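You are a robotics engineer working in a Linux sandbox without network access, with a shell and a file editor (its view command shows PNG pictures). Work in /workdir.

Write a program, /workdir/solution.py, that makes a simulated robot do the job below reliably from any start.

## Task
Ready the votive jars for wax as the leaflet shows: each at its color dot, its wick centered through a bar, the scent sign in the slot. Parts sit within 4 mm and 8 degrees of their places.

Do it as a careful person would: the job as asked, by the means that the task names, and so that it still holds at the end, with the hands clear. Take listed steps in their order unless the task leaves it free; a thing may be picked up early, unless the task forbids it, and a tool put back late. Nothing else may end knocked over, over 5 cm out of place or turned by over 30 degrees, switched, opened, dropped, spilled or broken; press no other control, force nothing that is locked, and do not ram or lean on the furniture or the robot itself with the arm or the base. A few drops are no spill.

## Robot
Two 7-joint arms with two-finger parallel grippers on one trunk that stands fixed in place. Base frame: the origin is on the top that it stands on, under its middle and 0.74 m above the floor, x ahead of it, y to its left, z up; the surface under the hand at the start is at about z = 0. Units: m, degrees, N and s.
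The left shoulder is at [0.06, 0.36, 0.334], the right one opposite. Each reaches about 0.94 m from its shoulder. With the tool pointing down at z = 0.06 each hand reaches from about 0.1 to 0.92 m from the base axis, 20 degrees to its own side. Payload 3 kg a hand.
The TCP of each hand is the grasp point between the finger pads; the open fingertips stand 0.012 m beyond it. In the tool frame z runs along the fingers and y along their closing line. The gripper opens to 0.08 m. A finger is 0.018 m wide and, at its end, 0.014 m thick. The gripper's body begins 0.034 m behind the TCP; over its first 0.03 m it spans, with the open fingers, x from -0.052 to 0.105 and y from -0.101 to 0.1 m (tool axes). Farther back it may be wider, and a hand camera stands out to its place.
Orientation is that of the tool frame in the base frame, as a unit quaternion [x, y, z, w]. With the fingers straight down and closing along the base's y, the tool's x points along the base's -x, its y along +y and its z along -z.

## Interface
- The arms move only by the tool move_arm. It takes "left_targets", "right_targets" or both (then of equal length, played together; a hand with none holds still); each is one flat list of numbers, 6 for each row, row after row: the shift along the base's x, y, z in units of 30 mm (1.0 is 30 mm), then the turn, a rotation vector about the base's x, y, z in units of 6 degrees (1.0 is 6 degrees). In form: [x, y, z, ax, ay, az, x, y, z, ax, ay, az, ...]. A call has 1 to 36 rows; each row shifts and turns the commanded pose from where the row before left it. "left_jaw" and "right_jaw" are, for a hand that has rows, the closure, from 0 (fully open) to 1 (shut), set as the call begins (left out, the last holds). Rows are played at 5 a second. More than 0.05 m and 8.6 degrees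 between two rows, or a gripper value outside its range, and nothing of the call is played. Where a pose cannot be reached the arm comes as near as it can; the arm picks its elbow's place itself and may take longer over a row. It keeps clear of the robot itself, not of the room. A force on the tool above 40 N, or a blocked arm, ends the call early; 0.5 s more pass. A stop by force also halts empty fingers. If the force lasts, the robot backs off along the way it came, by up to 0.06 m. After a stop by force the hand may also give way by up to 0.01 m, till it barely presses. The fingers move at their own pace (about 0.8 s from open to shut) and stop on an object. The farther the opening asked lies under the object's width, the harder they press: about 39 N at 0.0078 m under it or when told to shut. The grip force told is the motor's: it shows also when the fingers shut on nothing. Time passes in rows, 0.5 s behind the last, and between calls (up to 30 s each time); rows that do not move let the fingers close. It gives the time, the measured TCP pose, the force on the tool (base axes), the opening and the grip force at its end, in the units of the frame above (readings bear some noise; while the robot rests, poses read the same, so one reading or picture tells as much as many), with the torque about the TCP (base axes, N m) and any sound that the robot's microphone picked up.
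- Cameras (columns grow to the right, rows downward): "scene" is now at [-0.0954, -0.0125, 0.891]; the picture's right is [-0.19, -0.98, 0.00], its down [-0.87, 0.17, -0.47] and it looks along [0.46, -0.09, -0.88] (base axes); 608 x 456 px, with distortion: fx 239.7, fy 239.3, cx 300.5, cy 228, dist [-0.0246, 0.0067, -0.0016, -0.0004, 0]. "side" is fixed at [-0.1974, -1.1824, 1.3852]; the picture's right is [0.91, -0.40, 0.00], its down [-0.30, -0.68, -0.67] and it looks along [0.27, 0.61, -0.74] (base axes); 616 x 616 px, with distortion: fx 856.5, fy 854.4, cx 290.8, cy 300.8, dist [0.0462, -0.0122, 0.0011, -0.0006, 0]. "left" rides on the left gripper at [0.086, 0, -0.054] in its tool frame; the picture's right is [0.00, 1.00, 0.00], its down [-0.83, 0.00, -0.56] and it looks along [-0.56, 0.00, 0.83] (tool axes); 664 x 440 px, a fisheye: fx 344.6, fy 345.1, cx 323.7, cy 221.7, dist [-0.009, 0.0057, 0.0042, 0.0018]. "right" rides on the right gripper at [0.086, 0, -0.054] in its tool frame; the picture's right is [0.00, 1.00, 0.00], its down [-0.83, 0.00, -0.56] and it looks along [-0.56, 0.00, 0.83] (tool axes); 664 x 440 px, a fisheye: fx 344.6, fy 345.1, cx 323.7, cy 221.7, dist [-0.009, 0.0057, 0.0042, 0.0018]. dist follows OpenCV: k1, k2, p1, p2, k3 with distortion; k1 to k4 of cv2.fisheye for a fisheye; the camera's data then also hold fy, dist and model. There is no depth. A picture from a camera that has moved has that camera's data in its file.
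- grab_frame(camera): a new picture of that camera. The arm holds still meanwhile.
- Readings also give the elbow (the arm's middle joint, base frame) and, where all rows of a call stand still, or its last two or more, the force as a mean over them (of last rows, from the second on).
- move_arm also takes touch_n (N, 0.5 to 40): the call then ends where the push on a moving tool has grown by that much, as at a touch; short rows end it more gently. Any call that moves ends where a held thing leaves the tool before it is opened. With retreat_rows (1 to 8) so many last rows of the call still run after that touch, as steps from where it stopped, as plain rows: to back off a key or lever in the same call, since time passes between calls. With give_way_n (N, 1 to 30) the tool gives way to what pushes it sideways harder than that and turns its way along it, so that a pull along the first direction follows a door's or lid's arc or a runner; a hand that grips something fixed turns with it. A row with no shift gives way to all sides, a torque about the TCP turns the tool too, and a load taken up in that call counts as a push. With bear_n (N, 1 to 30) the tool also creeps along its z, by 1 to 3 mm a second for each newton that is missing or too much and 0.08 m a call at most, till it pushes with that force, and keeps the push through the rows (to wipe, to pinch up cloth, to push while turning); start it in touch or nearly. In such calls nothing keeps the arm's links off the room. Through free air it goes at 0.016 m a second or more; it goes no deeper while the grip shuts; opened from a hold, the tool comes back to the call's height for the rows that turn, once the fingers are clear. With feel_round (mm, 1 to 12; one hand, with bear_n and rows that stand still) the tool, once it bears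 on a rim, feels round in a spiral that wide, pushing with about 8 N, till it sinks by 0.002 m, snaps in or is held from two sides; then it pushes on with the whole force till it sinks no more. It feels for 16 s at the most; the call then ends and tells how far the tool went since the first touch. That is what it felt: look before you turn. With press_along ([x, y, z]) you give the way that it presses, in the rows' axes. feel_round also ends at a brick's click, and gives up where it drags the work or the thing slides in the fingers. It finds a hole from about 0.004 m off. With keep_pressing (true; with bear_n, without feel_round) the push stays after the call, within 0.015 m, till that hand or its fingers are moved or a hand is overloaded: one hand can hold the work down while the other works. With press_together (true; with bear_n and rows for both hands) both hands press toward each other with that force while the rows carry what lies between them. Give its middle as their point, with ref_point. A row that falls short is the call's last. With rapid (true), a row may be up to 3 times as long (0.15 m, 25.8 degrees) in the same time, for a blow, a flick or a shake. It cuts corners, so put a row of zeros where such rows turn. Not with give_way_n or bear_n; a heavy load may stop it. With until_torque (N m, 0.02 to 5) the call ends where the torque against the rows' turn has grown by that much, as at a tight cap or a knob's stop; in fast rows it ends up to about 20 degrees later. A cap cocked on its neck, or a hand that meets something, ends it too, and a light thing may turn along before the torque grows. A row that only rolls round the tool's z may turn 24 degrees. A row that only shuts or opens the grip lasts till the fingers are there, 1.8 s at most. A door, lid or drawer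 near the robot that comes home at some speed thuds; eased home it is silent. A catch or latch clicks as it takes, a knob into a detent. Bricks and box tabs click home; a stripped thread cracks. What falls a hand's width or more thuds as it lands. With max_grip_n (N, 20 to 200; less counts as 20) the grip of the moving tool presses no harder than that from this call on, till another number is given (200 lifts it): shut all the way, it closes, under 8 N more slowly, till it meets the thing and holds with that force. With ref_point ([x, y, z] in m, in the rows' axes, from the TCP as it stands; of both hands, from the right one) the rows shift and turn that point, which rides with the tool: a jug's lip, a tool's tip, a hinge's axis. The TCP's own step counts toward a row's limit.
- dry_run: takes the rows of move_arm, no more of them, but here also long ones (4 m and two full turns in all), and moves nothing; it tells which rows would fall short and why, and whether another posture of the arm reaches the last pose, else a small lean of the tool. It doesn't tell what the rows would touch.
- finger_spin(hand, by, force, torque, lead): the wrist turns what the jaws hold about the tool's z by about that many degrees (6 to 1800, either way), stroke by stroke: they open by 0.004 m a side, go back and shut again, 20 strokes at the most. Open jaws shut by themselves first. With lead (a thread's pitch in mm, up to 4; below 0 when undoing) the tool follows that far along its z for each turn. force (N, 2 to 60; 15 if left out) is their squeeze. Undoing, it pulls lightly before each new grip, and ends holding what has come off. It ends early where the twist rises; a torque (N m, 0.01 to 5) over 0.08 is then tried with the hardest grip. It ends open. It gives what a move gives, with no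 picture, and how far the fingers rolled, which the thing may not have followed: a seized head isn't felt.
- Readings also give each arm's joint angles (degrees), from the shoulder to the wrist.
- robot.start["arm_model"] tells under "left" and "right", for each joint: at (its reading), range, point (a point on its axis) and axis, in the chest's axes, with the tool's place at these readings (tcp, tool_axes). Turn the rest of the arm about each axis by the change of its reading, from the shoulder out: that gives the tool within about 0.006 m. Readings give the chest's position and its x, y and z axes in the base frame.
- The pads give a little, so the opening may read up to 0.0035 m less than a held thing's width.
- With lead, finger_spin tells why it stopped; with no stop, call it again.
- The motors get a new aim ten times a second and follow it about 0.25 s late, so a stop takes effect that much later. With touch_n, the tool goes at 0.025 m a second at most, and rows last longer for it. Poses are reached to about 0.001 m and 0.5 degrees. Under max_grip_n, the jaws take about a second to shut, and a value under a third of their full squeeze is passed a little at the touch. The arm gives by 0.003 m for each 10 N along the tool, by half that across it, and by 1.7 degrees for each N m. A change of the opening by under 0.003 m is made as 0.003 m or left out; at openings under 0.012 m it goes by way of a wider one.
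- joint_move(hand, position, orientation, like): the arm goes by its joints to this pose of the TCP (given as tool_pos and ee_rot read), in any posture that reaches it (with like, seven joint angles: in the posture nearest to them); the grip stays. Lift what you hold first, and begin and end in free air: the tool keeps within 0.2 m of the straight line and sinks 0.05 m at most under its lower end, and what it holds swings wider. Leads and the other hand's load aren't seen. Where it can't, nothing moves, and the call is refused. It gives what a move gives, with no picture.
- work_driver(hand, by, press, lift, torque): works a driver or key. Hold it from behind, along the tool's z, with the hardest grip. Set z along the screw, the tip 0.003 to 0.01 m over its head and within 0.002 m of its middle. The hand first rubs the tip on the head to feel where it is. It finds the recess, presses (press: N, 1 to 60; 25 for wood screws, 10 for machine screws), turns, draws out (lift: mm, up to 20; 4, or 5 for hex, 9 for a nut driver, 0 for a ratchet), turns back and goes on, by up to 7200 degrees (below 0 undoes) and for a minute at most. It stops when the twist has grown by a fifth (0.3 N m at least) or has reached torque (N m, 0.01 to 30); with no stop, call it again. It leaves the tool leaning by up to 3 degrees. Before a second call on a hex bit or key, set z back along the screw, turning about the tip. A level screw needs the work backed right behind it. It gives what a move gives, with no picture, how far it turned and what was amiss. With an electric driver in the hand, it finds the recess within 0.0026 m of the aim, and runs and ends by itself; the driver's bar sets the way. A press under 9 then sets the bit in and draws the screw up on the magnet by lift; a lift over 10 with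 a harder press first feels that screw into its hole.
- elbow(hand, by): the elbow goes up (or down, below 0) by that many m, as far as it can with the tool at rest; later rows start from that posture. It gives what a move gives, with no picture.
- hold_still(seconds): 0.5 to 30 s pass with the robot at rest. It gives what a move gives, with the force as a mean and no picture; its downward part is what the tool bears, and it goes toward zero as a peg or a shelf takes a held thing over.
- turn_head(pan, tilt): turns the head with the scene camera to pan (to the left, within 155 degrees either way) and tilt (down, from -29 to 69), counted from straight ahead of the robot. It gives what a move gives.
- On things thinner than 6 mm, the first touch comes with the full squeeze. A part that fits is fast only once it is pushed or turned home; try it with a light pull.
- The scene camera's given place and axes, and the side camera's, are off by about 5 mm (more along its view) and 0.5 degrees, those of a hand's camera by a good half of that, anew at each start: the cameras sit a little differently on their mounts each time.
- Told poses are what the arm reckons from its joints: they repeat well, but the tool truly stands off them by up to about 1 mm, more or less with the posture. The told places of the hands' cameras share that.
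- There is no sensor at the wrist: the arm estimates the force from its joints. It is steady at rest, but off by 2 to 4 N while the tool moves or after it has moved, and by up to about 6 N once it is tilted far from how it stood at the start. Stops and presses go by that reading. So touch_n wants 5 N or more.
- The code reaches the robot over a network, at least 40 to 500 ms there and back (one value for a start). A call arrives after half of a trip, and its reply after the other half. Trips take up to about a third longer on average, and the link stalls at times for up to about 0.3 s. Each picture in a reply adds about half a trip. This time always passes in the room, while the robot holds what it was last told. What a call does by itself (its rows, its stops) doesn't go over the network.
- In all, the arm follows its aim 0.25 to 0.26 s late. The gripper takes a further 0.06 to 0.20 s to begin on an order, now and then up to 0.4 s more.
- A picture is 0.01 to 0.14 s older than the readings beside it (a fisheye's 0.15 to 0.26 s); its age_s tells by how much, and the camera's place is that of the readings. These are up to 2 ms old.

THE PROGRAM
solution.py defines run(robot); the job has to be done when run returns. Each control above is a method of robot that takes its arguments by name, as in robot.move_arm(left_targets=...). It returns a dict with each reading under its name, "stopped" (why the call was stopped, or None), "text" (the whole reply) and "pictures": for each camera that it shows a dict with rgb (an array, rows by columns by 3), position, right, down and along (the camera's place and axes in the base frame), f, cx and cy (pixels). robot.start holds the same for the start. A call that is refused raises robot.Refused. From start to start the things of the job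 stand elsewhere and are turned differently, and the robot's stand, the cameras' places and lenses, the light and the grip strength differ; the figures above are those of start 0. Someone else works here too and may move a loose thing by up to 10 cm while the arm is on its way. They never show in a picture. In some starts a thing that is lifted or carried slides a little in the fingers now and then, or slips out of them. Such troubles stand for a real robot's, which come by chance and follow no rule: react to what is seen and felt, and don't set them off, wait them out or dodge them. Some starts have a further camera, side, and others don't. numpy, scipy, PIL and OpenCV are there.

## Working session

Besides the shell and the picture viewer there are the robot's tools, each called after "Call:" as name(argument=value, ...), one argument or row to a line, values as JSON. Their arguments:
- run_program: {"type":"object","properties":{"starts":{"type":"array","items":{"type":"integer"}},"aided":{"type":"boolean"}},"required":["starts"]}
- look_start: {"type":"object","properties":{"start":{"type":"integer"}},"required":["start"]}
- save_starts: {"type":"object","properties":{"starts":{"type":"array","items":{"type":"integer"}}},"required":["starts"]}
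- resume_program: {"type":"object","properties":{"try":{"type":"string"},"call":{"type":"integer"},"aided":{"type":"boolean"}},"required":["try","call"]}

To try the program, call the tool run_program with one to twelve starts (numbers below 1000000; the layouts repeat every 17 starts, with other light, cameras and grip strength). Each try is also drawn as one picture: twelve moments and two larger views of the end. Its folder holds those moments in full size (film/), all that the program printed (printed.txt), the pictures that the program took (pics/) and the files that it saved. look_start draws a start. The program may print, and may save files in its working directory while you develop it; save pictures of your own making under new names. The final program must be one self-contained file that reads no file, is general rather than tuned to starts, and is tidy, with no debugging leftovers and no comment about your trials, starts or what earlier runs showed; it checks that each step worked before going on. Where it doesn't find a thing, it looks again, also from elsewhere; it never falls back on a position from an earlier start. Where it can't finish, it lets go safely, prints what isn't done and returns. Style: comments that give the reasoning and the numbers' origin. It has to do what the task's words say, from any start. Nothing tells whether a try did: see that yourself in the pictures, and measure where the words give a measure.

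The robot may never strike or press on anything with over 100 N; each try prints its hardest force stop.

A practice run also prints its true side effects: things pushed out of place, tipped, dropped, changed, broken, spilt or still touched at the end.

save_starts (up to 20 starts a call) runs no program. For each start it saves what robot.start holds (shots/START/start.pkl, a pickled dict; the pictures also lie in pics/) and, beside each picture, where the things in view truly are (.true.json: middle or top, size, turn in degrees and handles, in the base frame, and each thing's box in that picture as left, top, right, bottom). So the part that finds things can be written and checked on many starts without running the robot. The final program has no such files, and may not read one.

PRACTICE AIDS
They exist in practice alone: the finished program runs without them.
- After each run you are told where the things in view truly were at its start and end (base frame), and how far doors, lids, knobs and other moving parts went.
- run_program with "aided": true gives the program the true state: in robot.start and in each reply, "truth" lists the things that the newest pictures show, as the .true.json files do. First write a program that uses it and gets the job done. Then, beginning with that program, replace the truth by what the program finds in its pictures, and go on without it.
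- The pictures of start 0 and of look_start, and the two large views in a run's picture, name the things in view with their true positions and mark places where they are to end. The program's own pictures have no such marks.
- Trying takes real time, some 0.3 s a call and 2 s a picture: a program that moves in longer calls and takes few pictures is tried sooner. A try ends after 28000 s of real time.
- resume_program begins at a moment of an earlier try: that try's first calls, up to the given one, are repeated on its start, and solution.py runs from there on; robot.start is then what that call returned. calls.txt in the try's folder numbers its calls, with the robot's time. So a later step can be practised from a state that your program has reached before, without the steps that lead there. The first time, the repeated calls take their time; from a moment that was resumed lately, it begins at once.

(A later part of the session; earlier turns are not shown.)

```bash
cd /workdir; cat src/60_bench.py src/80_job.py
```

```text
# ----------------------------------------------------------------------------
# The bench: what is known about the things, and looking for them
# ----------------------------------------------------------------------------

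class Thing:
    def __init__(self, shape, pose):
        self.shape, self.pose = shape, pose
        self.is_vouched = False     # seen just now from several sides

    def solids(self, pad=0.0):
        return placed(self.shape.solids, self.pose, pad)

    @property
    def middle(self):
        return apply(self.pose, self.shape.middle)


# A pose of an arm's tool for looking at something, and the direction of that look.
Viewpoint = collections.namedtuple("Viewpoint", "merit arm pose ray")

STOCK = {**dict.fromkeys(JARS.values(), 1), BLOCK: 1, SIGN: 1, BAR: 3, WICK: 3}
TABLE = box((-2, 2), (-2, 2), (-1, 0))
# Where things may be that have not been seen. The leaflet is 0.27 m high.
ANY_PART = box((-2, 2), (-2, 2), (-1, PARTS_HEIGHT))
ANY_LEAFLET = box((0.42, 2), (-2, 2), (-1, 0.28))
# The tray is screwed to the table, so the room is told from it: the wall, and a shelf on that.
BACK_WALL = [box((0.42, 2), (-2, 2), (-1, 2)), box((0.27, 2), (-2, 2), (0.76, 2))]
# The leaflet and the supplies stand behind the parts. One that isn't found keeps its side shut.
PROPS = {LEAFLET: box((0.1, 0.45), (-0.4, 0.4), (0, 0.28)),
         WAX_BOX: box((0.26, 0.45), (0.3, 0.9), (0, 0.15)),
         TIN: box((0.29, 0.45), (-0.9, -0.3), (0, 0.12))}


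class Bench:
    def __init__(self, robot):
        self.robot, self.readings = robot, robot.start
        self.arms = [Arm(self, hand) for hand in HANDS]
        self.things, self.unseen = [], [ANY_PART, ANY_LEAFLET]
        self.tray, self.lost, self.shut_off = None, [], []
        self.known_ys = [y for arm in self.arms for y in (arm.pose[1, 3], arm.model.shoulder[1])]

    def other(self, arm):
        return self.arms[1 - self.arms.index(arm)]

    def all(self, shape):
        return [thing for thing in self.things if thing.shape is shape]

    @contextlib.contextmanager
    def imagining(self, things):
        """For planning ahead: as if these were the things on the table."""
        real, self.things = self.things, things
        try:
            yield
        finally:
            self.things = real

    def solids(self, but=(), pad=0.0):
        return [solid for thing in self.things if thing not in but for solid in thing.solids(pad)]

    def surroundings(self, but=()):
        """Everything but the arms. The room beside the table is unknown, so the arms keep
        within a hand's width and a bit of where things or the robot are known to stand."""
        sides = [box((-2, 2), (max(self.known_ys) + 0.21, 3), (-1, 2)),
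                 box((-2, 2), (-3, min(self.known_ys) - 0.24), (-1, 2))]
        wall = placed(BACK_WALL, self.tray.pose if self.tray else shift(0.3))
        return ([TABLE] + wall + sides + self.unseen + self.shut_off
                + placed(HEAD_POST, np.eye(4), 0.008) + self.solids(but))

    def obstacles(self, arm, but=(), parked=False):
        """What an arm has to keep clear of, with the other arm as it stands or parked."""
        other = self.other(arm)
        links = other.parked_solids if parked else other.own_solids()
        return (self.surroundings([*but, arm.load]) + placed(links, np.eye(4), 0.012)
                + placed(other.model.pedestal, np.eye(4), 0.005))

    def look_from(self, arm, pose):
        """A view from that pose of the tool or a little above, or None where there is no way."""
        self.other(arm).park()
        for rise in (0, 0.06):
            with contextlib.suppress(NoWay):
                arm.travel(shift(z=rise) @ pose, 0.0)
                return arm.look()
        return None

    def overview(self, arm, offset=0.0):
        """From 0.44 m a picture spans the table's middle, or one side's back, far or near part."""
        side = arm.model.shoulder[1]
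        places = ((0.34, 0, 34), (0.34, 1.3 * side, -16), (0.36, 1.15 * side, 14), (0.33, side, 42))
        views = [self.look_from(arm, arm.pose_to_see((x, y - np.sign(side) * offset, 0.44), 0, 0, pitch))
                 for x, y, pitch in places]
        return [view for view in views if view]

    def clear_the_view(self):
        """Both hands go straight up, then to their parking places, the outer one first."""
        for arm in self.arms:
            arm.slide(shift(z=max(0, 0.32 - arm.pose[2, 3])) @ arm.pose)
        arms = sorted(self.arms, key=lambda arm: -abs(arm.pose[1, 3]))
        try:
            arms[0].park()
        except NoWay:
            arms.reverse()
            arms[0].park()
        arms[1].park()

    def find_tray(self, arm, views):
        for offset in (0.1, -0.1, None):
            fits = [fit for view in views for fit in search(TRAY, [view], [])]
            if fits or offset is None:
                break
            views = self.overview(arm, offset)
        if not fits:
            raise Trouble("the tray was not found")
        self.tray = Thing(TRAY, max(fits, key=evidence).pose)
        self.things.append(self.tray)

    def calibrate(self, arm, views):
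        """Finds how the camera truly sits on its hand, from views of the tray from all round."""
        middle = apply(self.tray.pose, (0, 0, TRAY_TOP))
        reach, inward = heading(middle - arm.model.shoulder), -np.sign(arm.model.shoulder[1])
        close = [self.look_from(arm, arm.pose_to_see(middle, 0.27, reach + inward * yaw, pitch))
                 for yaw, pitch in ((-60, 30), (0, 0), (60, 30), (120, 20))]
        views = views + [view for view in close if view]
        fit = fit_outline(TRAY, self.tray.pose, views, [], np.array([.01, .01, .0003, .05, .05, 3]),
                          reaches=(10, 7, 4, 3, 2, 2), camera=arm.camera)
        if fit.sharp < 0.7:
            raise Trouble(f"the {arm.hand} camera's views of the tray do not agree")
        self.tray.pose = shift(*fit.pose[:2, 3]) @ turn("z", heading(fit.pose[:3, 0]))
        return views

    def find_leaflet(self, views):
        """It stands behind the tray and faces the robot."""
        poses = np.array([self.tray.pose @ shift(x, y) @ turn("z", yaw)
                          for x in np.arange(0.08, 0.3, 0.015) for y in np.arange(-0.24, 0.25, 0.03)
                          for yaw in range(-32, 33, 4)])
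        patches = [Patches(view, LEAFLET.colour, self.solids()) for view in views]
        best = poses[np.argsort(-colour_scores(LEAFLET, poses, patches, 0.01))[:6]]
        slack = flat_slack(LEAFLET, best[0], 0.012, 3)
        fit = fit_outline(LEAFLET, climb(LEAFLET, best, patches, slack), views,
                          self.solids(), slack)
        if is_sure(fit):
            self.things.append(Thing(LEAFLET, fit.pose))
        return is_sure(fit)

    def find_supplies(self, views):
        for shape in (WAX_BOX, TIN):
            zone = PROPS[shape].at(self.tray.pose)
            fits = search(shape, views, self.solids(), area=lambda points: zone.distance(points) < 0.1)
            self.things += [Thing(shape, fit.pose) for fit in fits]
        self.shut_off = [zone.at(self.tray.pose) for shape, zone in PROPS.items()
                         if not self.all(shape)]

    def find_sign_in_block(self, views):
        for block in self.all(BLOCK):
            pose = block.pose @ shift(z=SIGN_IN_BLOCK)
            fit = fit_outline(SIGN, pose, views, self.solids(), np.array([1e-3] * 3 + [1, 1, 1]))
            if fit.sharp > 0.4 and fit.colour > 0.1:
                return [fit]
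        return []

    def missing(self):
        return {shape: count - len(self.all(shape)) for shape, count in STOCK.items()
                if len(self.all(shape)) < count}

    def add_missing(self, views):
        """Looks for as many of each shape as are missing."""
        for shape, count in self.missing().items():
            fits = self.find_sign_in_block(views) if shape is SIGN else []
            fits = fits or search(shape, views, self.solids() + self.shut_off, count)
            self.things += [Thing(shape, fit.pose) for fit in fits]
            self.known_ys += [fit.pose[1, 3] for fit in fits if shape.grips]
            for fit in fits: note('found', Thing(shape, fit.pose), fit)

    def survey(self):
        self.clear_the_view()
        views, close = [], []
        for arm in self.arms[::-1]:
            own = self.overview(arm)
            if not self.tray:
                self.find_tray(arm, own)
            views += own
            if not self.all(LEAFLET) and self.find_leaflet(views):
                self.unseen = [ANY_PART]
            close += self.calibrate(arm, own)[len(own):]
        for leaflet in self.all(LEAFLET):
            leaflet.pose = fit_outline(LEAFLET, leaflet.pose, views + close, self.tray.solids(),
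                                       flat_slack(LEAFLET, leaflet.pose, 0.01, 2)).pose
        self.find_supplies(views)
        self.add_missing(views)
        self.unseen = []
        return self.tray.pose, views + close

    def screens_of(self, thing):
        """What can hide a thing. One that is in a jar shows through the jar's mouth."""
        around = [jar for jar in self.things if jar.shape in JARS.values() and jar is not thing
                  and min(jar.solids()[0].distance(solid.pose[:3, 3]) for solid in thing.solids()) < 0]
        return self.solids([thing] + around) + [
            solid for jar in around for solid in placed(JAR_WALL, jar.pose)]

    def viewpoints(self, thing):
        """Poses of the arms from which a thing would show, with the other arm parked."""
        points, result = apply(thing.pose, thing.shape.outline[::3, POINT]), []
        screens = self.screens_of(thing) + HEAD_POST
        screens += [solid for arm in self.arms for solid in arm.model.pedestal]
        for arm in self.arms:
            reach = heading(thing.middle - arm.model.shoulder)
            poses = np.array([arm.pose_to_see(thing.middle, distance, reach + yaw, pitch)
                              for distance in (0.24, 0.3, 0.37) for pitch in (-20, 0, 20, 40)
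                              for yaw in range(-150, 151, 25)])
            ease, gaps = arm.judge(poses, HAND_BODY + fingers(0), self.obstacles(arm, parked=True))
            for index in np.flatnonzero((gaps > 0.02) & (ease > 0.2)):
                eye = (poses[index] @ arm.mount)[:3, 3]
                share = 1 - hidden_from(eye, points, screens).mean()
                merit = share - norm(eye - thing.middle) - 0.2 * (1 - ease[index])
                result.append(Viewpoint(merit, arm, poses[index], unit(thing.middle - eye)))
        return result

    def views_of(self, thing, count):
        """Views of a thing, or of where it was, from directions far apart."""
        viewpoints, views = self.viewpoints(thing), []

        def merit(point):
            angles = [angle_between(point.ray, thing.middle - view.pose[:3, 3]) for view in views]
            return (point.merit + min(angles + [50]) / 60 - 0.3 * apart(point.pose, point.arm.pose)[0]
                    - 0.3 * (not self.other(point.arm).is_parked))

        for _ in range(count):
            tries = (self.look_from(point.arm, point.pose)
                     for point in sorted(viewpoints, key=merit, reverse=True)[:6])
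            views += list(itertools.islice(filter(None, tries), 1))
        return views

    def refit(self, thing, views):
        """Fits a thing anew where it should be, and keeps the pose if the fit is sure."""
        shape, pose, solids = thing.shape, thing.pose, self.screens_of(thing)
        # What a view leaves open, such as a thin thing's distance, stays as it was known.
        fit = first = fit_outline(shape, pose, views, solids, flat_slack(shape, pose, 0.0015, 1.5),
                                  reaches=(6, 4, 3, 2))
        if fit.sharp < 0.85:
            moved_fit = follow(shape, pose, views, solids, flat_slack(shape, pose, 0.005, 5))
            moved_fit = settled(shape, likeliest(fit, moved_fit), views, solids)
            fit = moved_fit if quality(moved_fit) > 0.95 else fit
        if is_sure(fit):
            thing.pose = shape.nearest(fit.pose, pose)
        note('refit', thing, first, '' if fit is first else fit, '' if is_sure(fit) else 'GONE' if is_gone(fit) else 'UNSURE')
        return fit

    def lose(self, thing):
        self.things.remove(thing)
        self.lost.append(thing)

    def check(self, things, views, strict=False):
        """Refits the things that the views should show; tells whether none of them is lost.

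        A thing is lost if it is plainly gone. With strict, any doubt is enough, unless
        it has just been seen from several sides.
        """
        count = len(self.lost)
        for thing in things:
            near = [view for view in views if norm(thing.middle - view.pose[:3, 3]) < 0.45]
            shows = near and rate(thing.shape, thing.pose, near, self.screens_of(thing)).points > 20
            must_show = strict and not thing.is_vouched
            if shows or must_show:
                fit = self.refit(thing, near or views)
                if not is_sure(fit) and (must_show or is_gone(fit)):
                    self.lose(thing)
        return len(self.lost) == count

    def parts(self):
        return [thing for thing in self.things if thing.shape.grips]

    def on_table(self):
        """The parts that stand or lie beside the tray."""
        return [thing for thing in self.parts()
                if self.tray.solids()[0].distance(thing.middle * (1, 1, 0)) > 1e-6]

    def tray_shift(self, view):
        """How the tray stands in a close view, against where the survey has it."""
        fit = fit_outline(TRAY, self.tray.pose, [view], self.solids([self.tray]),
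                          np.array([0.001, 0.001, 0.0005, 0.05, 0.05, 0.1]))
        note('tray', fit, np.round((fit.pose - self.tray.pose)[:3, 3] * 1000, 1))
        return fit.pose @ inverse(self.tray.pose) if fit.sharp > 0.6 and fit.points > 25 else np.eye(4)

    def find_lost(self):
        """Looks for missing parts round where they were, then all over the table."""
        for arm in self.arms:
            arm.rise_clear()
        self.unseen = [ANY_PART]
        while self.lost:
            thing = self.lost.pop()
            views = self.views_of(thing, 4)
            if not views:
                continue
            self.check([other for other in self.parts()
                        if norm(other.middle - thing.middle) < 0.2], views)
            for each in [thing] + self.lost:
                each.is_vouched = is_sure(self.refit(each, views))
                if each.is_vouched:
                    self.things.append(each)
            self.lost = [each for each in self.lost if each not in self.things]
            self.add_missing(views)
        for offset in (0.12, -0.08, 0):
            if self.missing():
                self.add_missing([view for arm in self.arms for view in self.overview(arm, offset)])
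        self.unseen = []


# ----------------------------------------------------------------------------
# The job
# ----------------------------------------------------------------------------

MOST_STEPS, MOST_TROUBLES = 36, 3       # ten steps and a last look do it when all goes well
RIGHTING = 4                            # a cost; an easy move costs under 1, a tight one about 3

Seat = collections.namedtuple("Seat", "name shape pose stage")


def seats_on(tray, views):
    """The leaflet's steps: jars at their dots, a wick in each, a bar over each, the sign."""
    ys = RECESS_SPACING * np.array([1, 0, -1])
    dots = apply(tray, [(DOT_X, y, TRAY_TOP) for y in ys])
    votes = {colour: sum(view.inside(view.project(dots)) * sample(view.maps[colour], view.project(dots))
                         for view in views) for colour in COLOURS}
    colours = max(itertools.permutations(COLOURS),
                  key=lambda order: sum(votes[colour][i] for i, colour in enumerate(order)))
    seats = []
    for colour, y in zip(colours, ys):
        jar = tray @ shift(0, y, RECESS_FLOOR)
        seats += [Seat(f"{colour} jar at its dot", JARS[colour], jar, 0),
                  Seat(f"wick in the {colour} jar", WICK, jar @ shift(z=JAR_FLOOR), 1),
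                  Seat(f"bar on the {colour} jar", BAR, jar @ shift(z=JAR_HEIGHT - BAR_NOTCH), 2)]
    slot = tray @ shift(SLOT_X, 0, SLOT_FLOOR) @ turn("z", -90)
    return sorted(seats + [Seat("sign in the slot", SIGN, slot, 3)], key=lambda seat: seat.stage)


class Job:
    def __init__(self, robot):
        self.bench = Bench(robot)
        self.handler = Handler(self.bench)
        self.seats, self.foreseen_things = [], []

    def occupant(self, seat):
        for thing in self.bench.all(seat.shape):
            distance, angle = seat.shape.error(thing.pose, seat.pose)
            if distance < 0.003 and angle < 6:
                return thing
        return None

    def open_seats(self):
        return [seat for seat in self.seats if not self.occupant(seat)]

    def loose(self, shape):
        seated = [self.occupant(seat) for seat in self.seats]
        return [thing for thing in self.bench.all(shape) if thing not in seated]

    def goals(self, shape):
        """The open seats for a shape or, while none is open, all of them."""
        return ([seat.pose for seat in self.open_seats() if seat.shape is shape]
                or [seat.pose for seat in self.seats if seat.shape is shape])

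    def ways_to_seat(self, things, crowd=()):
        """What has fallen over is better stood up first, to be taken anew with a surer grip."""
        shape = things[0].shape
        return sorted((plan._replace(cost=plan.cost + RIGHTING * shape.rest_of(plan.thing.pose).steps)
                       for plan in self.handler.plans(things, self.goals(shape), crowd)),
                      key=lambda plan: plan.cost)

    def ways_to_rest(self, thing, steps, avoid=()):
        """Moves to a free place on the table, to lie so many regrips from the usual way."""
        rests = [rest for rest in thing.shape.rests if rest.steps == steps]
        return self.handler.plans([thing], self.handler.table_goals(thing, rests, avoid))

    def later_cost(self, shape, pose):
        """What it will cost to seat a thing from a pose, if it is the last of its stage."""
        stage = next(seat.stage for seat in self.seats if seat.shape is shape)
        gone = [seat.shape for seat in self.seats if seat.stage <= stage]
        things = [thing for thing in self.bench.things if thing.shape not in gone]
        things += [Thing(seat.shape, seat.pose) for seat in self.seats if seat.stage < stage]
        crowd = [solid for seat in self.seats if seat.stage == stage
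                 for solid in placed(seat.shape.solids, seat.pose)]
        with self.bench.imagining(things):
            plans = self.ways_to_seat([Thing(shape, pose)], crowd)
        return plans[0].cost if plans else np.inf

    def onward_cost(self, thing, pose):
        """What it will cost to go on with a thing that has been set aside to a pose."""
        shape, steps = thing.shape, thing.shape.rest_of(pose).steps
        with self.bench.imagining([each for each in self.bench.things if each is not thing]):
            plans = self.ways_to_rest(Thing(shape, pose), steps - 1) if steps else []
            return plans[0].cost + steps if plans else self.later_cost(shape, pose)

    def ways_aside(self, thing, avoid=()):
        """Moves to a free place on the table that bring a thing nearer to its seat."""
        for steps in range(thing.shape.rest_of(thing.pose).steps + 1):
            plans, onward = self.ways_to_rest(thing, steps, avoid), {}
            for plan in plans:
                # Planning onward is slow, so it ends once there are a few good places.
                if id(plan.goal) not in onward and np.isfinite([*onward.values()]).sum() < 4:
                    onward[id(plan.goal)] = self.onward_cost(thing, plan.goal)
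            plans = [plan._replace(cost=plan.cost + onward[id(plan.goal)]) for plan in plans
                     if np.isfinite(onward.get(id(plan.goal), np.inf))]
            if plans:
                return sorted(plans, key=lambda plan: plan.cost)
        return []

    def in_the_way(self, seat):
        """The parts that are in or over a seat, apart from those that it rests on."""
        below = [self.occupant(other) for other in self.seats if other.stage < seat.stage]
        poses = np.array([shift(z=height) @ seat.pose for height in np.arange(0, 0.1, 0.008)])
        return [thing for thing in self.bench.parts() if thing not in below
                and clearance(poses, seat.shape.solids, thing.solids(), 0.01).min() < 0.002]

    def ways_to_free(self, thing):
        """Moves that set a thing aside, or else one of the neighbours that hem it in."""
        bench = self.bench
        seated = [self.occupant(seat) for seat in self.seats if seat.stage == 0]
        neighbours = sorted((other for other in bench.parts() if other not in seated + [thing]
                             and norm(other.middle - thing.middle) < 0.2),
                            key=lambda other: norm(other.middle - thing.middle))
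        for count in range(len(neighbours) + 1):
            with bench.imagining([each for each in bench.things if each not in neighbours[:count]]):
                is_free = self.handler.can_take(thing)
            if is_free and not count:
                return self.ways_aside(thing)
            for other in reversed(neighbours[:count] if is_free else []):
                plans = self.ways_aside(other, [thing])
                if plans:
                    return plans
        return []

    def ways_ahead(self, stage):
        """What the hand could hardly get at beside the filled tray is moved while it can."""
        for shape in dict.fromkeys(seat.shape for seat in self.open_seats() if seat.stage > stage):
            for thing in self.loose(shape):
                if thing not in self.foreseen_things:
                    cost = self.later_cost(shape, thing.pose)
                    plans = self.ways_to_free(thing) if cost > 4.5 else []
                    if cost > 3: note('later', thing.shape.name, thing.middle, round(cost, 2), [round(p.cost, 2) for p in plans[:1]])
                    if plans and (np.isinf(cost) or plans[0].thing is thing and plans[0].cost < cost):
                        return plans
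                    self.foreseen_things.append(thing)
        return []

    def next_plans(self):
        """The moves that may come next, best first."""
        stage = self.open_seats()[0].stage
        seats = [seat for seat in self.open_seats() if seat.stage == stage]
        blockers = {id(seat.pose): self.in_the_way(seat) for seat in seats}
        kinds = [self.loose(shape) for shape in dict.fromkeys(seat.shape for seat in seats)]
        plans = self.ways_ahead(stage)
        if plans:
            return plans
        plans = [plan for things in kinds if things for plan in self.ways_to_seat(things)
                 if set(blockers[id(plan.goal)]) <= {plan.thing}]
        if plans and min(plan.cost for plan in plans) > RIGHTING:
            plans += [plan for thing in itertools.chain(*kinds)
                      if thing.shape.rest_of(thing.pose).steps for plan in self.ways_aside(thing)]
        # The topmost of what is in the way goes first.
        hindering = sorted(itertools.chain(*blockers.values()), key=lambda thing: -thing.middle[2])
        for thing in itertools.chain(hindering, *kinds):
            plans = plans or self.ways_to_free(thing)
        return sorted(plans, key=lambda plan: plan.cost)

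    def inspect(self):
        """Looks at the finished tray from several sides; tells whether all is still in place."""
        bench = self.bench
        views = bench.views_of(self.occupant(self.seats[-1]), 3)
        return bool(views) and bench.check(bench.parts(), views, strict=True) and not self.open_seats()

    def empty_hands(self):
        for arm in self.bench.arms:
            if arm.load:
                self.handler.empty_hand(arm)

    def step(self):
        """Does the next thing that is needed; tells whether the job is done."""
        bench = self.bench
        self.empty_hands()
        if bench.lost or bench.missing() and not any(
                self.loose(seat.shape) for seat in self.open_seats()[:1]):
            bench.find_lost()
        if not self.open_seats():
            return self.inspect()
        self.handler.move(self.next_plans())
        return False

    def work(self):
        self.seats = seats_on(*self.bench.survey())
        if self.bench.missing():
            self.bench.find_lost()
        troubles = 0
        for _ in range(MOST_STEPS):
            try:
                if self.step():
                    return
            except Trouble as trouble:
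                note('TROUBLE', trouble)
                troubles += 1
                if troubles > MOST_TROUBLES:
                    raise
        raise Trouble("too many moves were needed")

    def stand_clear(self):
        """Empties the hands and takes them away from the work."""
        self.empty_hands()
        for arm in sorted(self.bench.arms, key=lambda arm: arm.is_parked):
            arm.rise_clear()
            arm.park()
```

```bash
cd /workdir; cat src/70_handling.py; cat dev/e7.py dev/e8.py dev/spy.py
```

```text
# ----------------------------------------------------------------------------
# Taking a thing and putting it down
# ----------------------------------------------------------------------------

FINGER_ROOM = 0.009     # the least by which open fingers are wider than the thing
# Where a thing is tried, in mm from its place along its own x and y, till it goes in.
TRIES = ((0, 0), (0, 0), (0, 1), (0, -1), (2.5, 0), (-2.5, 0))
TOUCH = 9               # N: well over the 2 to 4 N by which the force of a moving arm is off

# A move of a thing to a goal: the arm, its tool's pose where it takes the thing, the width held.
Plan = collections.namedtuple("Plan", "cost thing goal arm pick width")


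def free_height(shape, pose, obstacles):
    """How far above a pose a thing is 0.01 m clear of all that it stands in or beside."""
    heights = np.arange(0.01, 0.13, 0.002)
    gaps = clearance(np.array([shift(z=height) @ pose for height in heights]), shape.solids,
                     obstacles, 0.012)
    return heights[gaps < 0.0095].max(initial=0.008) + 0.002


def widest_opening(pose, width, obstacles):
    """Fingers that open wider forgive more, as far as there is room."""
    poses = np.array([pose @ shift(z=-HOVER * share) for share in (0, 0.3, 0.6, 1)])
    tightest = clearance(poses, fingers(width + FINGER_ROOM), obstacles, 0.004).min()
    for room in (0.022, 0.015):
        if clearance(poses, fingers(width + room), obstacles, 0.004).min() > tightest - 0.0005:
            return width + room
    return width + FINGER_ROOM


def grip_costs(arm, shape, pose, obstacles, wanted=True):
    """For each wanted grip on a thing at a pose: the least cost, and the tool's pose for it."""
    poses = pose @ shape.spins @ np.array([grip.pose for grip in shape.grips])[:, None]
    widths = np.array([grip.width for grip in shape.grips])
    costs = np.full(poses.shape[:2], np.inf)
    rise = free_height(shape, pose, obstacles)
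    for width in np.unique(widths):
        index = (widths == width) & wanted
        costs[index] = arm.grade(poses[index].reshape(-1, 4, 4), width + FINGER_ROOM, obstacles,
                                 rise).reshape(-1, len(shape.spins))
    # Other things being equal, the camera stays toward the shoulder, with the wrist unwound.
    outward = unit((pose[:3, 3] - arm.model.shoulder) * (1, 1, 0))
    costs += 0.1 * (1 + poses[:, :, :3, 0] @ outward)
    return costs.min(1), poses[np.arange(len(poses)), costs.argmin(1)]


def between_pads(held, grip):
    """A thing's pose in the tool frame once the pads have squared and centred it."""
    pitch = heading((held[:3, :3] @ grip[:3, :3])[[2, 0], 2])
    return shift(*apply(held, grip[:3, 3]) * (1, 0, 1)) @ turn("y", pitch) @ inverse(grip)


def way_down(rise):
    """A thing's poses, from its place, on the way down from just above the entry."""
    # The joints' friction sets the tool aside by up to 1 mm, alike all the way down.
    # So each short stretch measures it, and the next one makes up for it.
    return [shift(z=height) for height in (rise - 0.004, rise - 0.007, -0.002, -0.007)]


def way_into_slot(end, depth):
    """The sign's poses on its way into a slot that has no chamfer and 1 mm to spare at each end.

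    The corner under the fingers goes in first, well inside the slot. It then goes along to
    the slot's end, and from there the other corner is sure to fit.
    """
    corner = shift(end * SIGN_LENGTH / 2)
    steps = ((-0.002, depth + 0.006, 5), (-0.002, depth + 0.003, 5), (-0.002, depth - 0.005, 5),
             (0.0015, depth - 0.005, 5), (0.0015, depth - 0.008, 0), (0, -0.007, 0))
    return [shift(end * along, 0, height) @ corner @ turn("y", end * lean) @ inverse(corner)
            for along, height, lean in steps]


class Handler:
    def __init__(self, bench):
        self.bench = bench
        self.failed_picks = []

    def plans(self, things, goals, crowd=()):
        """The ways to move one of these things of a kind to one of the goals, best first.

        The crowd are further solids that may stand round when the thing is taken.
        """
        bench, shape, plans = self.bench, things[0].shape, []
        own_costs = np.array([grip.cost for grip in shape.grips])
        for arm in bench.arms:
            picks = {thing: grip_costs(arm, shape, thing.pose,
                                       [*bench.obstacles(arm, [thing], parked=True), *crowd])
                     for thing in things}
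            wanted = np.any([np.isfinite(costs) for costs, _ in picks.values()], 0)
            obstacles = bench.obstacles(arm, things, parked=True)
            # Changing arms takes time, since the other one has to make way.
            extra = own_costs + (0 if bench.other(arm).is_parked else 0.4)
            for goal in goals if wanted.any() else []:
                placing, _ = grip_costs(arm, shape, goal, obstacles, wanted)
                for thing, (picking, poses) in picks.items():
                    costs = extra + picking + placing + self.mistrust(poses)
                    plans += [Plan(costs[i], thing, goal, arm, poses[i], shape.grips[i].width)
                              for i in np.argsort(costs)[:2] if np.isfinite(costs[i])]
        return sorted(plans, key=lambda plan: plan.cost)

    def mistrust(self, poses):
        """What has just gone wrong is tried again only when there is little else."""
        return sum(1.5 * (norm((poses - pick)[:, :3, 3]) < 0.02) * ((poses * pick)[:, :3, :3].sum((1, 2)) > 2.8)
                   for pick in self.failed_picks)

    def can_take(self, thing):
        return any(np.isfinite(grip_costs(arm, thing.shape, thing.pose, self.bench.obstacles(
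            arm, [thing], parked=True))[0]).any() for arm in self.bench.arms)

    def table_goals(self, thing, rests, avoid=()):
        """Poses of a thing at the roomiest places on the table, near ones preferred."""
        bench, goals = self.bench, []
        grid = np.array([(x, y, 0.02) for x in np.arange(0.14, 0.6, 0.02)
                         for y in np.arange(min(bench.known_ys), max(bench.known_ys), 0.02)])
        solids = bench.surroundings([thing])[1:] + [
            solid for arm in bench.arms for solid in arm.model.pedestal]
        room = np.min([solid.distance(grid) for solid in solids], 0)
        merit = np.minimum(room, 0.13) - 0.1 * norm(grid - thing.middle)
        merit[(room < 0.065) | (norm(grid - thing.middle) < 0.04)] = -np.inf
        for other in avoid:
            merit[norm(grid - other.middle) < 0.2] = -np.inf
        for _ in range(6):
            if np.isinf(merit.max()):
                break
            spot = grid[merit.argmax()]
            merit[norm(grid - spot) < 0.09] = -np.inf
            goals += [shift(*spot[:2]) @ turn("z", yaw) @ shift(*-apply(rest.pose, thing.shape.middle)[:2])
                      @ rest.pose for rest in rests for yaw in range(0, rest.period or 1, 45)]
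        return goals

    def move(self, plans):
        """Carries out the first of the plans for which the arm has a way."""
        for plan in plans[:8]:
            note('plan', plan.thing.shape.name, round(plan.cost, 2), plan.arm.hand, states_of(plan.pick)[0], '->', plan.goal[:3, 3])
            self.failed_picks.append(plan.pick)
            try:
                taken = self.take(plan)
            except NoWay as e:
                note('noway', e)
                continue
            if taken:
                self.put(plan.arm, plan.goal)
                self.failed_picks.pop()
            return
        raise Trouble("no arm has a way to take the next part")

    def take(self, plan):
        """Takes the thing up. Returns False if it was not as the plan has it."""
        bench, arm, thing = self.bench, plan.arm, plan.thing
        shape, planned = thing.shape, thing.pose
        grip = inverse(planned) @ plan.pick
        bench.other(arm).park()
        obstacles = bench.obstacles(arm, [thing])
        rise = free_height(shape, planned, obstacles)
        arm.travel(plan.pick @ shift(z=-HOVER), widest_opening(plan.pick, plan.width, obstacles))
        if not arm.reaches(np.array([plan.pick, shift(z=rise) @ plan.pick])):
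            raise NoWay(f"the {arm.hand} arm would fall short of the {shape.name}")
        for back in (HOVER, 0):
            view = arm.look()
            others = [other for other in bench.on_table() if back and other is not thing]
            seen = [bench.check([thing], [view], strict=back > 0), bench.check(others, [view])]
            distance, angle = shape.error(thing.pose, planned)
            if not all(seen) or distance > 0.006 or angle > 8:
                return False
            pick = shape.nearest(thing.pose, planned) @ grip
            if apart(arm.pose, pick @ shift(z=-back))[0] > 0.002:
                arm.slide(pick @ shift(z=-back))
            if back:
                arm.way_out = arm.pose
                if arm.slide(pick, 0.006, touch_n=TOUCH) and apart(arm.pose, pick)[0] > 0.005:
                    bench.lose(thing)
                    raise Trouble(f"the fingers met something on their way to the {shape.name}")
        # The sign is held far off its middle; the lightest grip is enough for the rest.
        arm.set_fingers(0, max_grip_n=200 if shape is SIGN else 20)
        arm.load, arm.width, arm.source = thing, plan.width, thing.pose
        for each in bench.things:
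            each.is_vouched = False
        arm.grip = between_pads(inverse(arm.pose) @ shape.nearest(thing.pose, planned), grip)
        note('held', arm.grip @ grip, arm.opening)
        if not arm.holds():
            raise Trouble(f"the fingers shut to {1000 * arm.opening:.0f} mm on the {shape.name}")
        arm.way_out = None
        arm.slide(shift(z=rise) @ arm.pose, 0.006)
        self.see_load(arm)
        return True

    def see_load(self, arm):
        """Looks how the thing sits in the fingers; returns the view and how far it has slid."""
        thing, view = arm.load, arm.look()
        if not arm.holds():
            raise Trouble(f"the {thing.shape.name} slipped out of the fingers")
        expected = arm.pose @ arm.grip
        fit = fit_held(thing.shape, expected, arm.pose, view, self.bench.solids([thing]))
        thing.pose = thing.shape.nearest(fit.pose, expected)
        note('load', thing, fit, 'SLID' if thing.shape.error(thing.pose, expected)[0] > .002 else '', inverse(arm.pose) @ thing.pose @ inverse(arm.grip), round(arm.opening, 4))
        arm.grip = inverse(arm.pose) @ thing.pose
        return view, thing.shape.error(thing.pose, expected)

    def bring_over(self, arm, goal):
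        """Carries the load to just above the goal; returns the goal as turned, and the height."""
        shape = arm.load.shape
        obstacles = self.bench.obstacles(arm)
        rise = free_height(shape, goal, obstacles)
        poses = goal @ shape.spins @ inverse(arm.grip)
        costs = arm.grade(poses, arm.width + FINGER_ROOM, obstacles, rise, planning=False)
        costs += [apart(pose, arm.pose)[1] / 300 for pose in poses]
        for index in np.argsort(costs)[:min(4, np.isfinite(costs).sum())]:
            with contextlib.suppress(NoWay):
                arm.travel(shift(z=rise) @ poses[index])
                return goal @ shape.spins[index], rise
        raise NoWay(f"the {shape.name} can't be brought to its place as it is held")

    def lower(self, arm, aim, rise):
        """Lowers the load till it touches; returns by how much it stays above its aim."""
        to_tool = inverse(arm.grip)
        arm.way_out = shift(z=rise) @ aim @ to_tool
        poses = np.array(way_down(rise)) @ aim @ to_tool
        if arm.load.shape is SIGN and aim[2, 3] > 0.005:
            leaning = aim @ way_into_slot(np.sign(to_tool[0, 3]) or 1, TRAY_TOP - SLOT_FLOOR) @ to_tool
            if arm.judge(leaning[:-1], HAND_BODY, self.bench.obstacles(arm))[1].min() > 0:
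                poses = leaning
        for pose in poses:
            stopped = arm.slide(pose, 0.002, touch_n=TOUCH)
            note('down', np.round((arm.pose @ arm.grip - aim)[:3, 3] * 1000, 1), stopped and stopped[:50], arm.reading('wrist_force'))
            if stopped:
                break
        return (arm.pose @ arm.grip - aim)[2, 3]

    def put(self, arm, goal):
        bench, thing = self.bench, arm.load
        for offset in TRIES:
            for _ in range(4):
                aim, rise = self.bring_over(arm, goal)
                view, (distance, angle) = self.see_load(arm)
                if distance < 0.003 and angle < 3:
                    break
            if aim[2, 3] > 0.005:
                aim = bench.tray_shift(view) @ aim
            short = self.lower(arm, aim @ shift(*0.001 * np.array(offset)), rise)
            # After a touch the hand gives way by up to 4 mm; a rim stops it 10 mm or more short.
            if short < 0.006 or not arm.holds():
                break
            arm.come_out()
        else:
            raise Trouble(f"the {thing.shape.name} stops {1000 * short:.0f} mm above its place")
        if short > 0.001 and arm.holds():
            arm.slide(shift(z=-short) @ arm.pose, 0.002)
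        self.let_go(arm)
        thing.pose, view = aim, arm.look()
        bench.check([thing], [view], strict=True)
        bench.check([other for other in bench.parts() if other is not thing
                     and norm(other.middle - thing.middle) < 0.04], [view])

    def let_go(self, arm):
        thing, obstacles = arm.load, self.bench.obstacles(arm)
        thing.pose, arm.load = arm.pose @ arm.grip, None
        arm.set_fingers(widest_opening(arm.pose, arm.width, obstacles))
        arm.way_out = arm.pose @ shift(z=-HOVER)
        arm.come_out()

    def empty_hand(self, arm):
        """Puts a load on a free place, else where it came from, else down where it is."""
        thing = arm.load
        if arm.holds():
            arm.come_out()
            rests = sorted(thing.shape.rests, key=lambda rest: rest.steps)
            for goal in [goal for rest in rests for goal in self.table_goals(thing, [rest])] + [arm.source]:
                with contextlib.suppress(NoWay):
                    return self.put(arm, goal)
            arm.slide(shift(z=-arm.pose[2, 3]) @ arm.pose, 0.004, touch_n=TOUCH)
        self.let_go(arm)
        # It is sought below where it left the fingers.
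        thing.pose = shift(z=-thing.pose[2, 3]) @ thing.pose
        return self.bench.lose(thing)
SPY=None; NOTES=[]
def fmt(x):
    if isinstance(x,Thing): return x.shape.name+' '+true_err(SPY.truth,x.shape,x.pose)
    if isinstance(x,Fit): return f's{x.sharp:.2f}c{x.colour:.2f}n{x.points}'
    if isinstance(x,np.ndarray) and x.shape==(4,4): return str(np.round(np.r_[x[:3,3]*1000,Rotation.from_matrix(x[:3,:3]).as_rotvec(degrees=True)],1))
    if isinstance(x,np.ndarray): return str(np.round(x,4))
    return str(x)
def note(*a):
    NOTES.append(f"[{SPY.calls} p{len(SPY.log)-1} {SPY.last['clock']:.0f}s cpu{time.process_time():.0f}] "+' '.join(fmt(x) for x in a).replace('  ',' ').replace('  ',' '))
    SPY.tag=str(a[0])
def run(robot):
    global SPY,JOB
    np.set_printoptions(suppress=True,linewidth=200)
    SPY=Spy(robot); JOB=job=Job(SPY)
    try:
        try: job.work()
        except Trouble as e: note('TROUBLE final',e)
        note('END',[s.name for s in job.open_seats()])
        job.stand_clear()
    finally:
        open('notes.txt','w').write('\n'.join(NOTES)+'\n')
        pickle.dump(SPY.log,open('log.pkl','wb'))


def drop(job,shape,pose,tag):
    b,h=job.bench,job.handler
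    things=[t for t in job.loose(shape) if t in b.on_table()]
    for plan in h.plans(things,[pose])[:5]:
        try:
            if not h.take(plan): b.find_lost(); return
        except NoWay: continue
        h.bring_over(plan.arm,pose)
        t=plan.arm.load; h.let_go(plan.arm); t.pose=shift(z=-t.pose[2,3])@t.pose; b.things.remove(t)
        for a in b.arms: a.rise_clear()
        b.unseen=[ANY_PART]; n=len(SPY.log); b.views_of(t,4); b.unseen=[]
        DROPS.append(dict(tag=tag,first=n,last=len(SPY.log),shape=shape.name,pose=t.pose,things=[(x.shape.name,x.pose) for x in b.things],cams={a.hand:(a.camera.mount_error,a.camera.white) for a in b.arms}))
        key=KEYS.get(shape.name,shape.name.split()[0]); T=min([x for x in SPY.truth if key in x['name']] or [None],key=lambda x:x and norm(t.middle-x['centre']))
        note('DROP',tag,T)
        if T: b.shut_off.append(cylinder(0.05,(0,T['foot_top_z'][1])).at(shift(*T['centre'][:2])))
        return
    note('DROP none',tag)
DROPS=[]
def scenario(job):
    b=job.bench; job.seats=seats_on(*b.survey()); T=b.tray.pose; y=T[1,3]
    def at(x,y,z,yaw=0,tilt=0,about=0): return T@shift(x,y,z)@turn('z',about)@turn('y',tilt)@turn('z',yaw)
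    A,G,B=[JARS[c] for c in COLOURS]
    if y<-0.1:
        for _ in range(3): job.step()
        L=[(WICK,at(0.008,0.1,0.06,0,20,90),'wick in jar'),(WICK,at(-0.04,0.05,0.05,0,20,-90),'wick tray front'),(WICK,at(0.05,-0.05,0.06,0,25,200),'wick tray back'),
           (BAR,at(0.0,-0.115,0.1,30,10),'bar on jar'),(BAR,at(0.02,0.01,0.11,20,35),'bar into jar'),(BAR,at(-0.06,-0.03,0.05,20),'bar tray edge'),(SIGN,at(0.05,0.09,0.07,90),'sign tray')]
    else:
        L=[(A,at(0.014,0.1,0.04),'jar half recess'),(G,at(-0.056,0,0.04),'jar tray edge'),(B,at(0.03,-0.05,0.05,0,15),'jar tray top'),
           (WICK,at(0.04,-0.12,0.05,0,25,180),'wick bare tray'),(WICK,at(-0.05,-0.13,0.05,0,10,0),'wick edge'),(WICK,at(-0.03,0.21,0.06),'wick table'),
           (BAR,at(0.05,0.04,0.06,80),'bar tray'),(BAR,at(0.0,-0.16,0.06,80),'bar end'),(SIGN,at(-0.1,0.1,0.05,90),'sign table')]
    for shape,pose,tag in L:
        try: drop(job,shape,pose,tag)
        except Trouble as e:
            note('TROUBLE',tag,e)
            for a in b.arms:
                if a.load: t=a.load; job.handler.let_go(a); b.things.remove(t)
def run(robot):
    global SPY,JOB
    np.set_printoptions(suppress=True,linewidth=200)
    SPY=Spy(robot); JOB=job=Job(SPY)
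    try: scenario(job)
    finally:
        open('notes.txt','w').write('\n'.join(NOTES)+'\n')
        pickle.dump(SPY.log,open('log.pkl','wb')); pickle.dump(DROPS,open('drops.pkl','wb'))


import pickle, time
class Spy:
    def __init__(s, robot): s.r=robot; s.start=robot.start; s.log=[]; s.last=robot.start; s.truth=[]; s.tag=''; s.calls=0; s.held=None; s.Refused=robot.Refused
    def watch(s,h):
        arm=JOB.bench.arms[HANDS.index(h)]
        if not arm.load: s.held=None; return
        key=KEYS.get(arm.load.shape.name,arm.load.shape.name.split()[0]); T=[t for t in s.truth if key in t['name']]
        if not T: note('TRUE load not in view'); return
        t=min(T,key=lambda t:norm(arm.pose[:3,3]-t['centre'])); q=apply(inverse(arm.pose),np.array(t['centre']))
        if s.held is not None and norm(q-s.held)>0.0018: note('TRUE slide',key,np.round(arm.pose[:3,:3]@(q-s.held)*1000,1),'tilt',t['tilt'],'at',np.array(t['centre']))
        s.held=q
    def __getattr__(s, name):
        f=getattr(s.r,name)
        def g(**kw):
            r=f(**kw); s.calls+=1
            if name=='grab_frame':
                s.truth=r.get('truth') or []
                s.log.append((s.tag,kw['camera'],r['pictures'][kw['camera']],dict({k:v for k,v in s.last.items() if k not in('pictures','text')},truth=s.truth)))
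                s.watch(kw['camera'])
            elif name!='dry_run': s.last=r
            return r
        return g
KEYS={'wick':'tabbed','bar':'wick bar','sign':'scent sign','oil tin':'tin','wax box':'soy','sign block':'block'}
def true_err(truth,shape,pose):
    key=KEYS.get(shape.name,shape.name.split()[0]); T=[t for t in truth if key in t['name']]
    if not T: return '(no truth)'
    c=apply(pose,(0.0965,0,.133) if shape is LEAFLET else (0,0,0.007) if shape is BAR else shape.middle); t=min(T,key=lambda t:norm(c-t['centre']))
    return f"err{np.round((c-t['centre'])*1000,1)}"+('' if shape.is_round else f" y{wrap(heading(pose[:3,0])-t['yaw'],90):.1f}")+f" t{angle_between(pose[:3,2],UP):.0f}/{t['tilt']}"
```

```bash
cd /workdir; cat dev/off.py dev/s2.py dev/b1.py dev/logm2.py dev/sum.py; grep -h DROP runs/015_start19/notes.txt runs/015_start20/notes.txt | cut -c1-330; python3 - <<'E'
import pickle
for r in (19,20):
    for d in pickle.load(open(f'runs/015_start{r}/drops.pkl','rb')): print(r,d['tag'],d['first'],d['last'])
E
```

```text
# offline harness: loads the program's source and turns logs into Views
import glob, pickle, time, sys
exec(''.join(open(f).read() for f in sorted(glob.glob('/workdir/src/*.py'))))
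from mont import mont
np.set_printoptions(precision=3,suppress=True,linewidth=200)
START=pickle.load(open('/workdir/shots/0/start.pkl','rb'))
MODELS={h:ArmModel(START['arm_model'][h],START['chest position']) for h in HANDS}
def tool_of(r,h): return pose_of(r[h+'_tool_pos'],Rotation.from_quat(r[h+'_ee_rot']).as_matrix())
def views_of(run,first=(2,6),white=None):
    L=pickle.load(open(f'/workdir/runs/{run}/log.pkl','rb')); cams={h:Camera() for h in HANDS}; out=[None]*len(L)
    if white is not None:
        for c in cams.values(): c.white=np.array(white,np.float32)
    for i in list(first)+[i for i in range(len(L)) if i not in first]:
        tag,h,p,r=L[i]
        if h not in HANDS: continue
        o=HANDS[1-HANDS.index(h)]
        sc=placed(HAND_BODY[:3]+fingers(r[h+'_opening']),tool_of(r,h),0.002)+MODELS[o].links(r[o+'_joint angles'])+placed(HAND_BODY+fingers(r[o+'_opening']),tool_of(r,o),0.002)+MODELS[h].links(r[h+'_joint angles'])[:7]+placed(MODELS[h].pedestal+MODELS[o].pedestal+HEAD_POST,np.eye(4),0.006)
        v=View(p,cams[h],sc); v.r=r; v.hand=h; v.tag=tag; out[i]=v
    return out,cams
def draw(v,things,solids=(),img=None,sc=1):
    im=cv2.resize(v.picture['rgb'][:,:,::-1].copy(),None,fx=sc,fy=sc,interpolation=cv2.INTER_CUBIC) if img is None else img
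    for shape,pose in things:
        _,e,_=silhouette(shape.outline,(inverse(pose)@v.pose)[None,:3,3]); P=apply(pose,shape.outline[e,POINT])
        hid=v.hidden(P,v.screens+list(solids)+placed(shape.solids,pose,-0.0006))
        for (x,y),h in zip(v.project(P),hid):
            x,y=int(round((x+.5)*sc-.5)),int(round((y+.5)*sc-.5))
            if 0<=x<im.shape[1] and 0<=y<im.shape[0]: cv2.circle(im,(x,y),1 if sc>1 else 0,(255,0,0) if h else (255,0,255),-1)
    return im
def classes(v):
    pal=dict(amber=(0,128,255),green=(0,255,0),blue=(255,0,0),tan=(0,255,255),pale=(255,255,255),dark=(255,0,255))
    im=sum(v.maps[k][...,None]*np.array(c) for k,c in pal.items())
    fr=cv2.resize(v.free.astype(np.float32),None,fx=4,fy=4)[:440,:664,None]
    return np.clip(im*(0.4+0.6*fr)+30*(1-fr),0,255).astype(np.uint8)
from off import *
exec(open('spy.py').read())
import off; off.note=lambda *a:None
def truth_of(vs):
    T={}
    for v in vs:
        for t in v.r['truth']: T[(t['name'],tuple(t['centre']))]=t
    return list(T.values())
def setup(run):
    newer=int(run[:3])>12
    new=not run.startswith('008') and not run.startswith('007')
    vs,cams=views_of(run,first=(0,8) if newer else (0,7) if new else (2,6)); vs=vs[:16 if newer else 14]; T=truth_of(vs)
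    b=Bench.__new__(Bench); b.things=[]; b.known_ys=[]; b.shut_off=[]
    tray=max([f for v in (vs[:3]) for f in search(TRAY,[v],[])],key=evidence); pose=tray.pose
    for h in HANDS[::-1]:
        mine=[v for v in vs if v.hand==h]
        pose=fit_outline(TRAY,pose,mine,[],np.array([.01,.01,.0003,.05,.05,3]),reaches=(10,7,4,3,2,2),camera=cams[h]).pose
    b.tray=Thing(TRAY,shift(*pose[:2,3])@turn('z',heading(pose[:3,0]))); b.things.append(b.tray)
    use=[vs[i] for i in ((0,1,2,3,8,9,10,11) if newer else (0,1,2,7,8,9) if new else (1,2,5,6))]
    b.find_leaflet(use)
    for l in b.all(LEAFLET): l.pose=fit_outline(LEAFLET,l.pose,vs,b.tray.solids(),flat_slack(LEAFLET,l.pose,.01,2)).pose
    return b,vs,use,T
if __name__=='__main__':
  for run in sys.argv[1:]:
    b,vs,use,T=setup(run)
    b.find_supplies(use); b.add_missing(use)
    print(run,'; '.join(f"{t.shape.name} {true_err(T,t.shape,t.pose)}" for t in b.things[1:4]))
    for name,V in (('over',use),):
        t0=time.time()
        for f in search(WICK,V,b.solids(),5):
            per=[rate(WICK,f.pose,[v],b.solids()) for v in V]
            print('  ',name,true_err(T,WICK,f.pose),f.pose[:2,3],f's{f.sharp:.2f} c{f.colour:.2f} n{f.points} e{evidence(f):.0f}',' '.join(f'{p.sharp:.1f}/{p.colour:.1f}' for p in per if p.points>8))
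        print('   time',round(time.time()-t0,1))
from s2 import *

SH={'tabbed':WICK,'wick bar':BAR,'scent sign':SIGN,'amber':JARS['amber'],'green':JARS['green'],'blue':JARS['blue']}
def true_things(T):
    out=[]
    for t in T:
        for k,s in SH.items():
            if k in t['name'] and t['tilt']<2 and 'dot' not in t['name']:
                h={WICK:.045,BAR:.007,SIGN:.03}.get(s,.031)
                out.append(Thing(s,shift(*t['centre'])@turn('z',t['yaw'])@shift(z=-h)))
    return out
if __name__=='__main__':
  res={}
  for run in sys.argv[1:]:
   for B in (1e-4,0.5):
    pass
    b,vs,use,T=setup(run)
    cams={v.hand:v.camera for v in vs}
    allv,_=views_of(run,first=(0,8))
    rng=np.random.default_rng(0)
    for v in allv[16:]:
        v.camera=cams[v.hand]; th=true_things(v.r['truth']); b.things=b.things[:2]+th
        for t in th:
            if t.pose[2,3]>0.002 or norm(t.middle-v.pose[:3,3])>0.25: continue
            f=fit_outline(t.shape,t.pose,[v],b.screens_of(t),flat_slack(t.shape,t.pose,0.0015,1.5),reaches=(6,4,3,2))
            if f.points>30 and f.sharp>.6:
                e=(f.pose-t.pose)[:3,3]*1000; r=unit((t.middle-v.pose[:3,3])*(1,1,0))
                res.setdefault((t.shape.name.split()[-1],B),[]).append([e@r,e@np.cross(UP,r),e[2],0,f.sharp])
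  for k in sorted(res): a=np.array(res[k]); print(k,len(a),'mean',a.mean(0),'sd',a.std(0),'max',np.abs(a).max(0))
import sys,pickle
from mont import mont
ims=[];lab=[]
for a in sys.argv[3:]:
    run,ids=a.split(':'); L=pickle.load(open(f'/workdir/runs/{run}/log.pkl','rb'))
    for i in map(int,ids.split(',')): ims.append(L[i][2]['rgb'][:,:,::-1].copy()); lab.append(f'{run[4:]} {i} {L[i][1]}')
mont(ims,int(sys.argv[1]),'/workdir/v/m.png',float(sys.argv[2]),lab)
# compact summary of run folders
import sys,re,glob
for d in sys.argv[1:]:
    for f in sorted(glob.glob(f'/workdir/runs/{d}*/notes.txt'),key=lambda f:int(re.search(r'start(\d+)',f).group(1))):
        L=open(f).read().splitlines(); print('==',f.split('/')[-2],'plans',sum(' plan ' in l for l in L))
        for l in L:
            bad=any(k in l for k in ('TROUBLE','noway','UNSURE','END','TRUE')) or ('SLID' in l and 'load2' not in l)
            m=re.search(r'err\[([^\]]*)\]',l)
            if m and max(abs(float(x)) for x in m.group(1).split())>3: bad=True
            if bad: print('  ',re.sub(r' cpu\d+','',l)[:150])
[176 p37 258s cpu46] DROP wick in jar {'name': 'tabbed wick', 'centre': [0.338, -0.033, 0.062], 'size': [0.02, 0.02, 0.09], 'yaw': -71.0, 'tilt': 28, 'foot_top_z': [0.016, 0.109]}
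[210 p44 308s cpu50] DROP wick tray front {'name': 'tabbed wick', 'centre': [0.31, -0.071, 0.067], 'size': [0.02, 0.02, 0.09], 'yaw': -92.0, 'tilt': 0, 'foot_top_z': [0.022, 0.112]}
[244 p51 359s cpu53] DROP wick tray back {'name': 'tabbed wick', 'centre': [0.348, -0.189, 0.028], 'size': [0.02, 0.02, 0.09], 'yaw': -66.0, 'tilt': 96, 'foot_top_z': [0.009, 0.046]}
[276 p58 399s cpu55] DROP bar on jar {'name': 'wick bar', 'centre': [0.349, -0.239, 0.075], 'size': [0.084, 0.018, 0.014], 'yaw': 10.0, 'tilt': 0, 'foot_top_z': [0.068, 0.082]}
[309 p65 443s cpu57] DROP bar into jar {'name': 'wick bar', 'centre': [0.334, -0.062, 0.029], 'size': [0.084, 0.018, 0.014], 'yaw': 8.0, 'tilt': 180, 'foot_top_z': [0.022, 0.036]}
[309 p65 443s cpu57] DROP none bar tray edge
[341 p72 487s cpu59] DROP sign tray {'name': 'scent sign', 'centre': [0.386, -0.015, 0.051], 'size': [0.08, 0.005, 0.06], 'yaw': -91.0, 'tilt': 22, 'foot_top_z': [0.022, 0.08]}
[108 p22 149s cpu55] DROP jar half recess {'name': 'amber votive jar', 'centre': [0.346, 0.079, 0.047], 'size': [0.054, 0.054, 0.062], 'yaw': 104.0, 'tilt': 17, 'foot_top_z': [0.009, 0.085]}
[141 p29 197s cpu57] DROP jar tray edge {'name': 'green votive jar', 'centre': [0.205, -0.031, 0.027], 'size': [0.054, 0.054, 0.062], 'yaw': 97.0, 'tilt': 90, 'foot_top_z': [-0.001, 0.055]}
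[175 p36 238s cpu59] DROP jar tray top {'name': 'blue votive jar', 'centre': [0.378, -0.075, 0.053], 'size': [0.054, 0.054, 0.062], 'yaw': 69.0, 'tilt': 0, 'foot_top_z': [0.022, 0.084]}
[210 p43 282s cpu64] DROP wick bare tray {'name': 'tabbed wick', 'centre': [0.386, -0.142, 0.067], 'size': [0.02, 0.02, 0.09], 'yaw': -62.0, 'tilt': 0, 'foot_top_z': [0.022, 0.112]}
[244 p50 325s cpu67] DROP wick edge {'name': 'tabbed wick', 'centre': [0.243, -0.146, 0.006], 'size': [0.02, 0.02, 0.09], 'yaw': -91.0, 'tilt': 96, 'foot_top_z': [-0.013, 0.024]}
[278 p57 377s cpu71] DROP wick table {'name': 'tabbed wick', 'centre': [0.319, 0.19, 0.045], 'size': [0.02, 0.02, 0.09], 'yaw': -112.0, 'tilt': 0, 'foot_top_z': [0.0, 0.09]}
[312 p64 425s cpu73] DROP bar tray {'name': 'wick bar', 'centre': [0.396, 0.018, 0.029], 'size': [0.084, 0.018, 0.014], 'yaw': 55.0, 'tilt': 0, 'foot_top_z': [0.022, 0.036]}
[312 p64 425s cpu74] DROP none bar end
[347 p71 475s cpu77] DROP sign table {'name': 'scent sign', 'centre': [0.272, 0.083, 0.014], 'size': [0.08, 0.005, 0.06], 'yaw': -90.0, 'tilt': 67, 'foot_top_z': [0.0, 0.028]}
19 wick in jar 34 38
19 wick tray front 41 45
19 wick tray back 48 52
19 bar on jar 55 59
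19 bar into jar 62 66
19 sign tray 69 73
20 jar half recess 19 23
20 jar tray edge 26 30
20 jar tray top 33 37
20 wick bare tray 40 44
20 wick edge 47 51
20 wick table 54 58
20 bar tray 61 65
20 sign table 68 72
```

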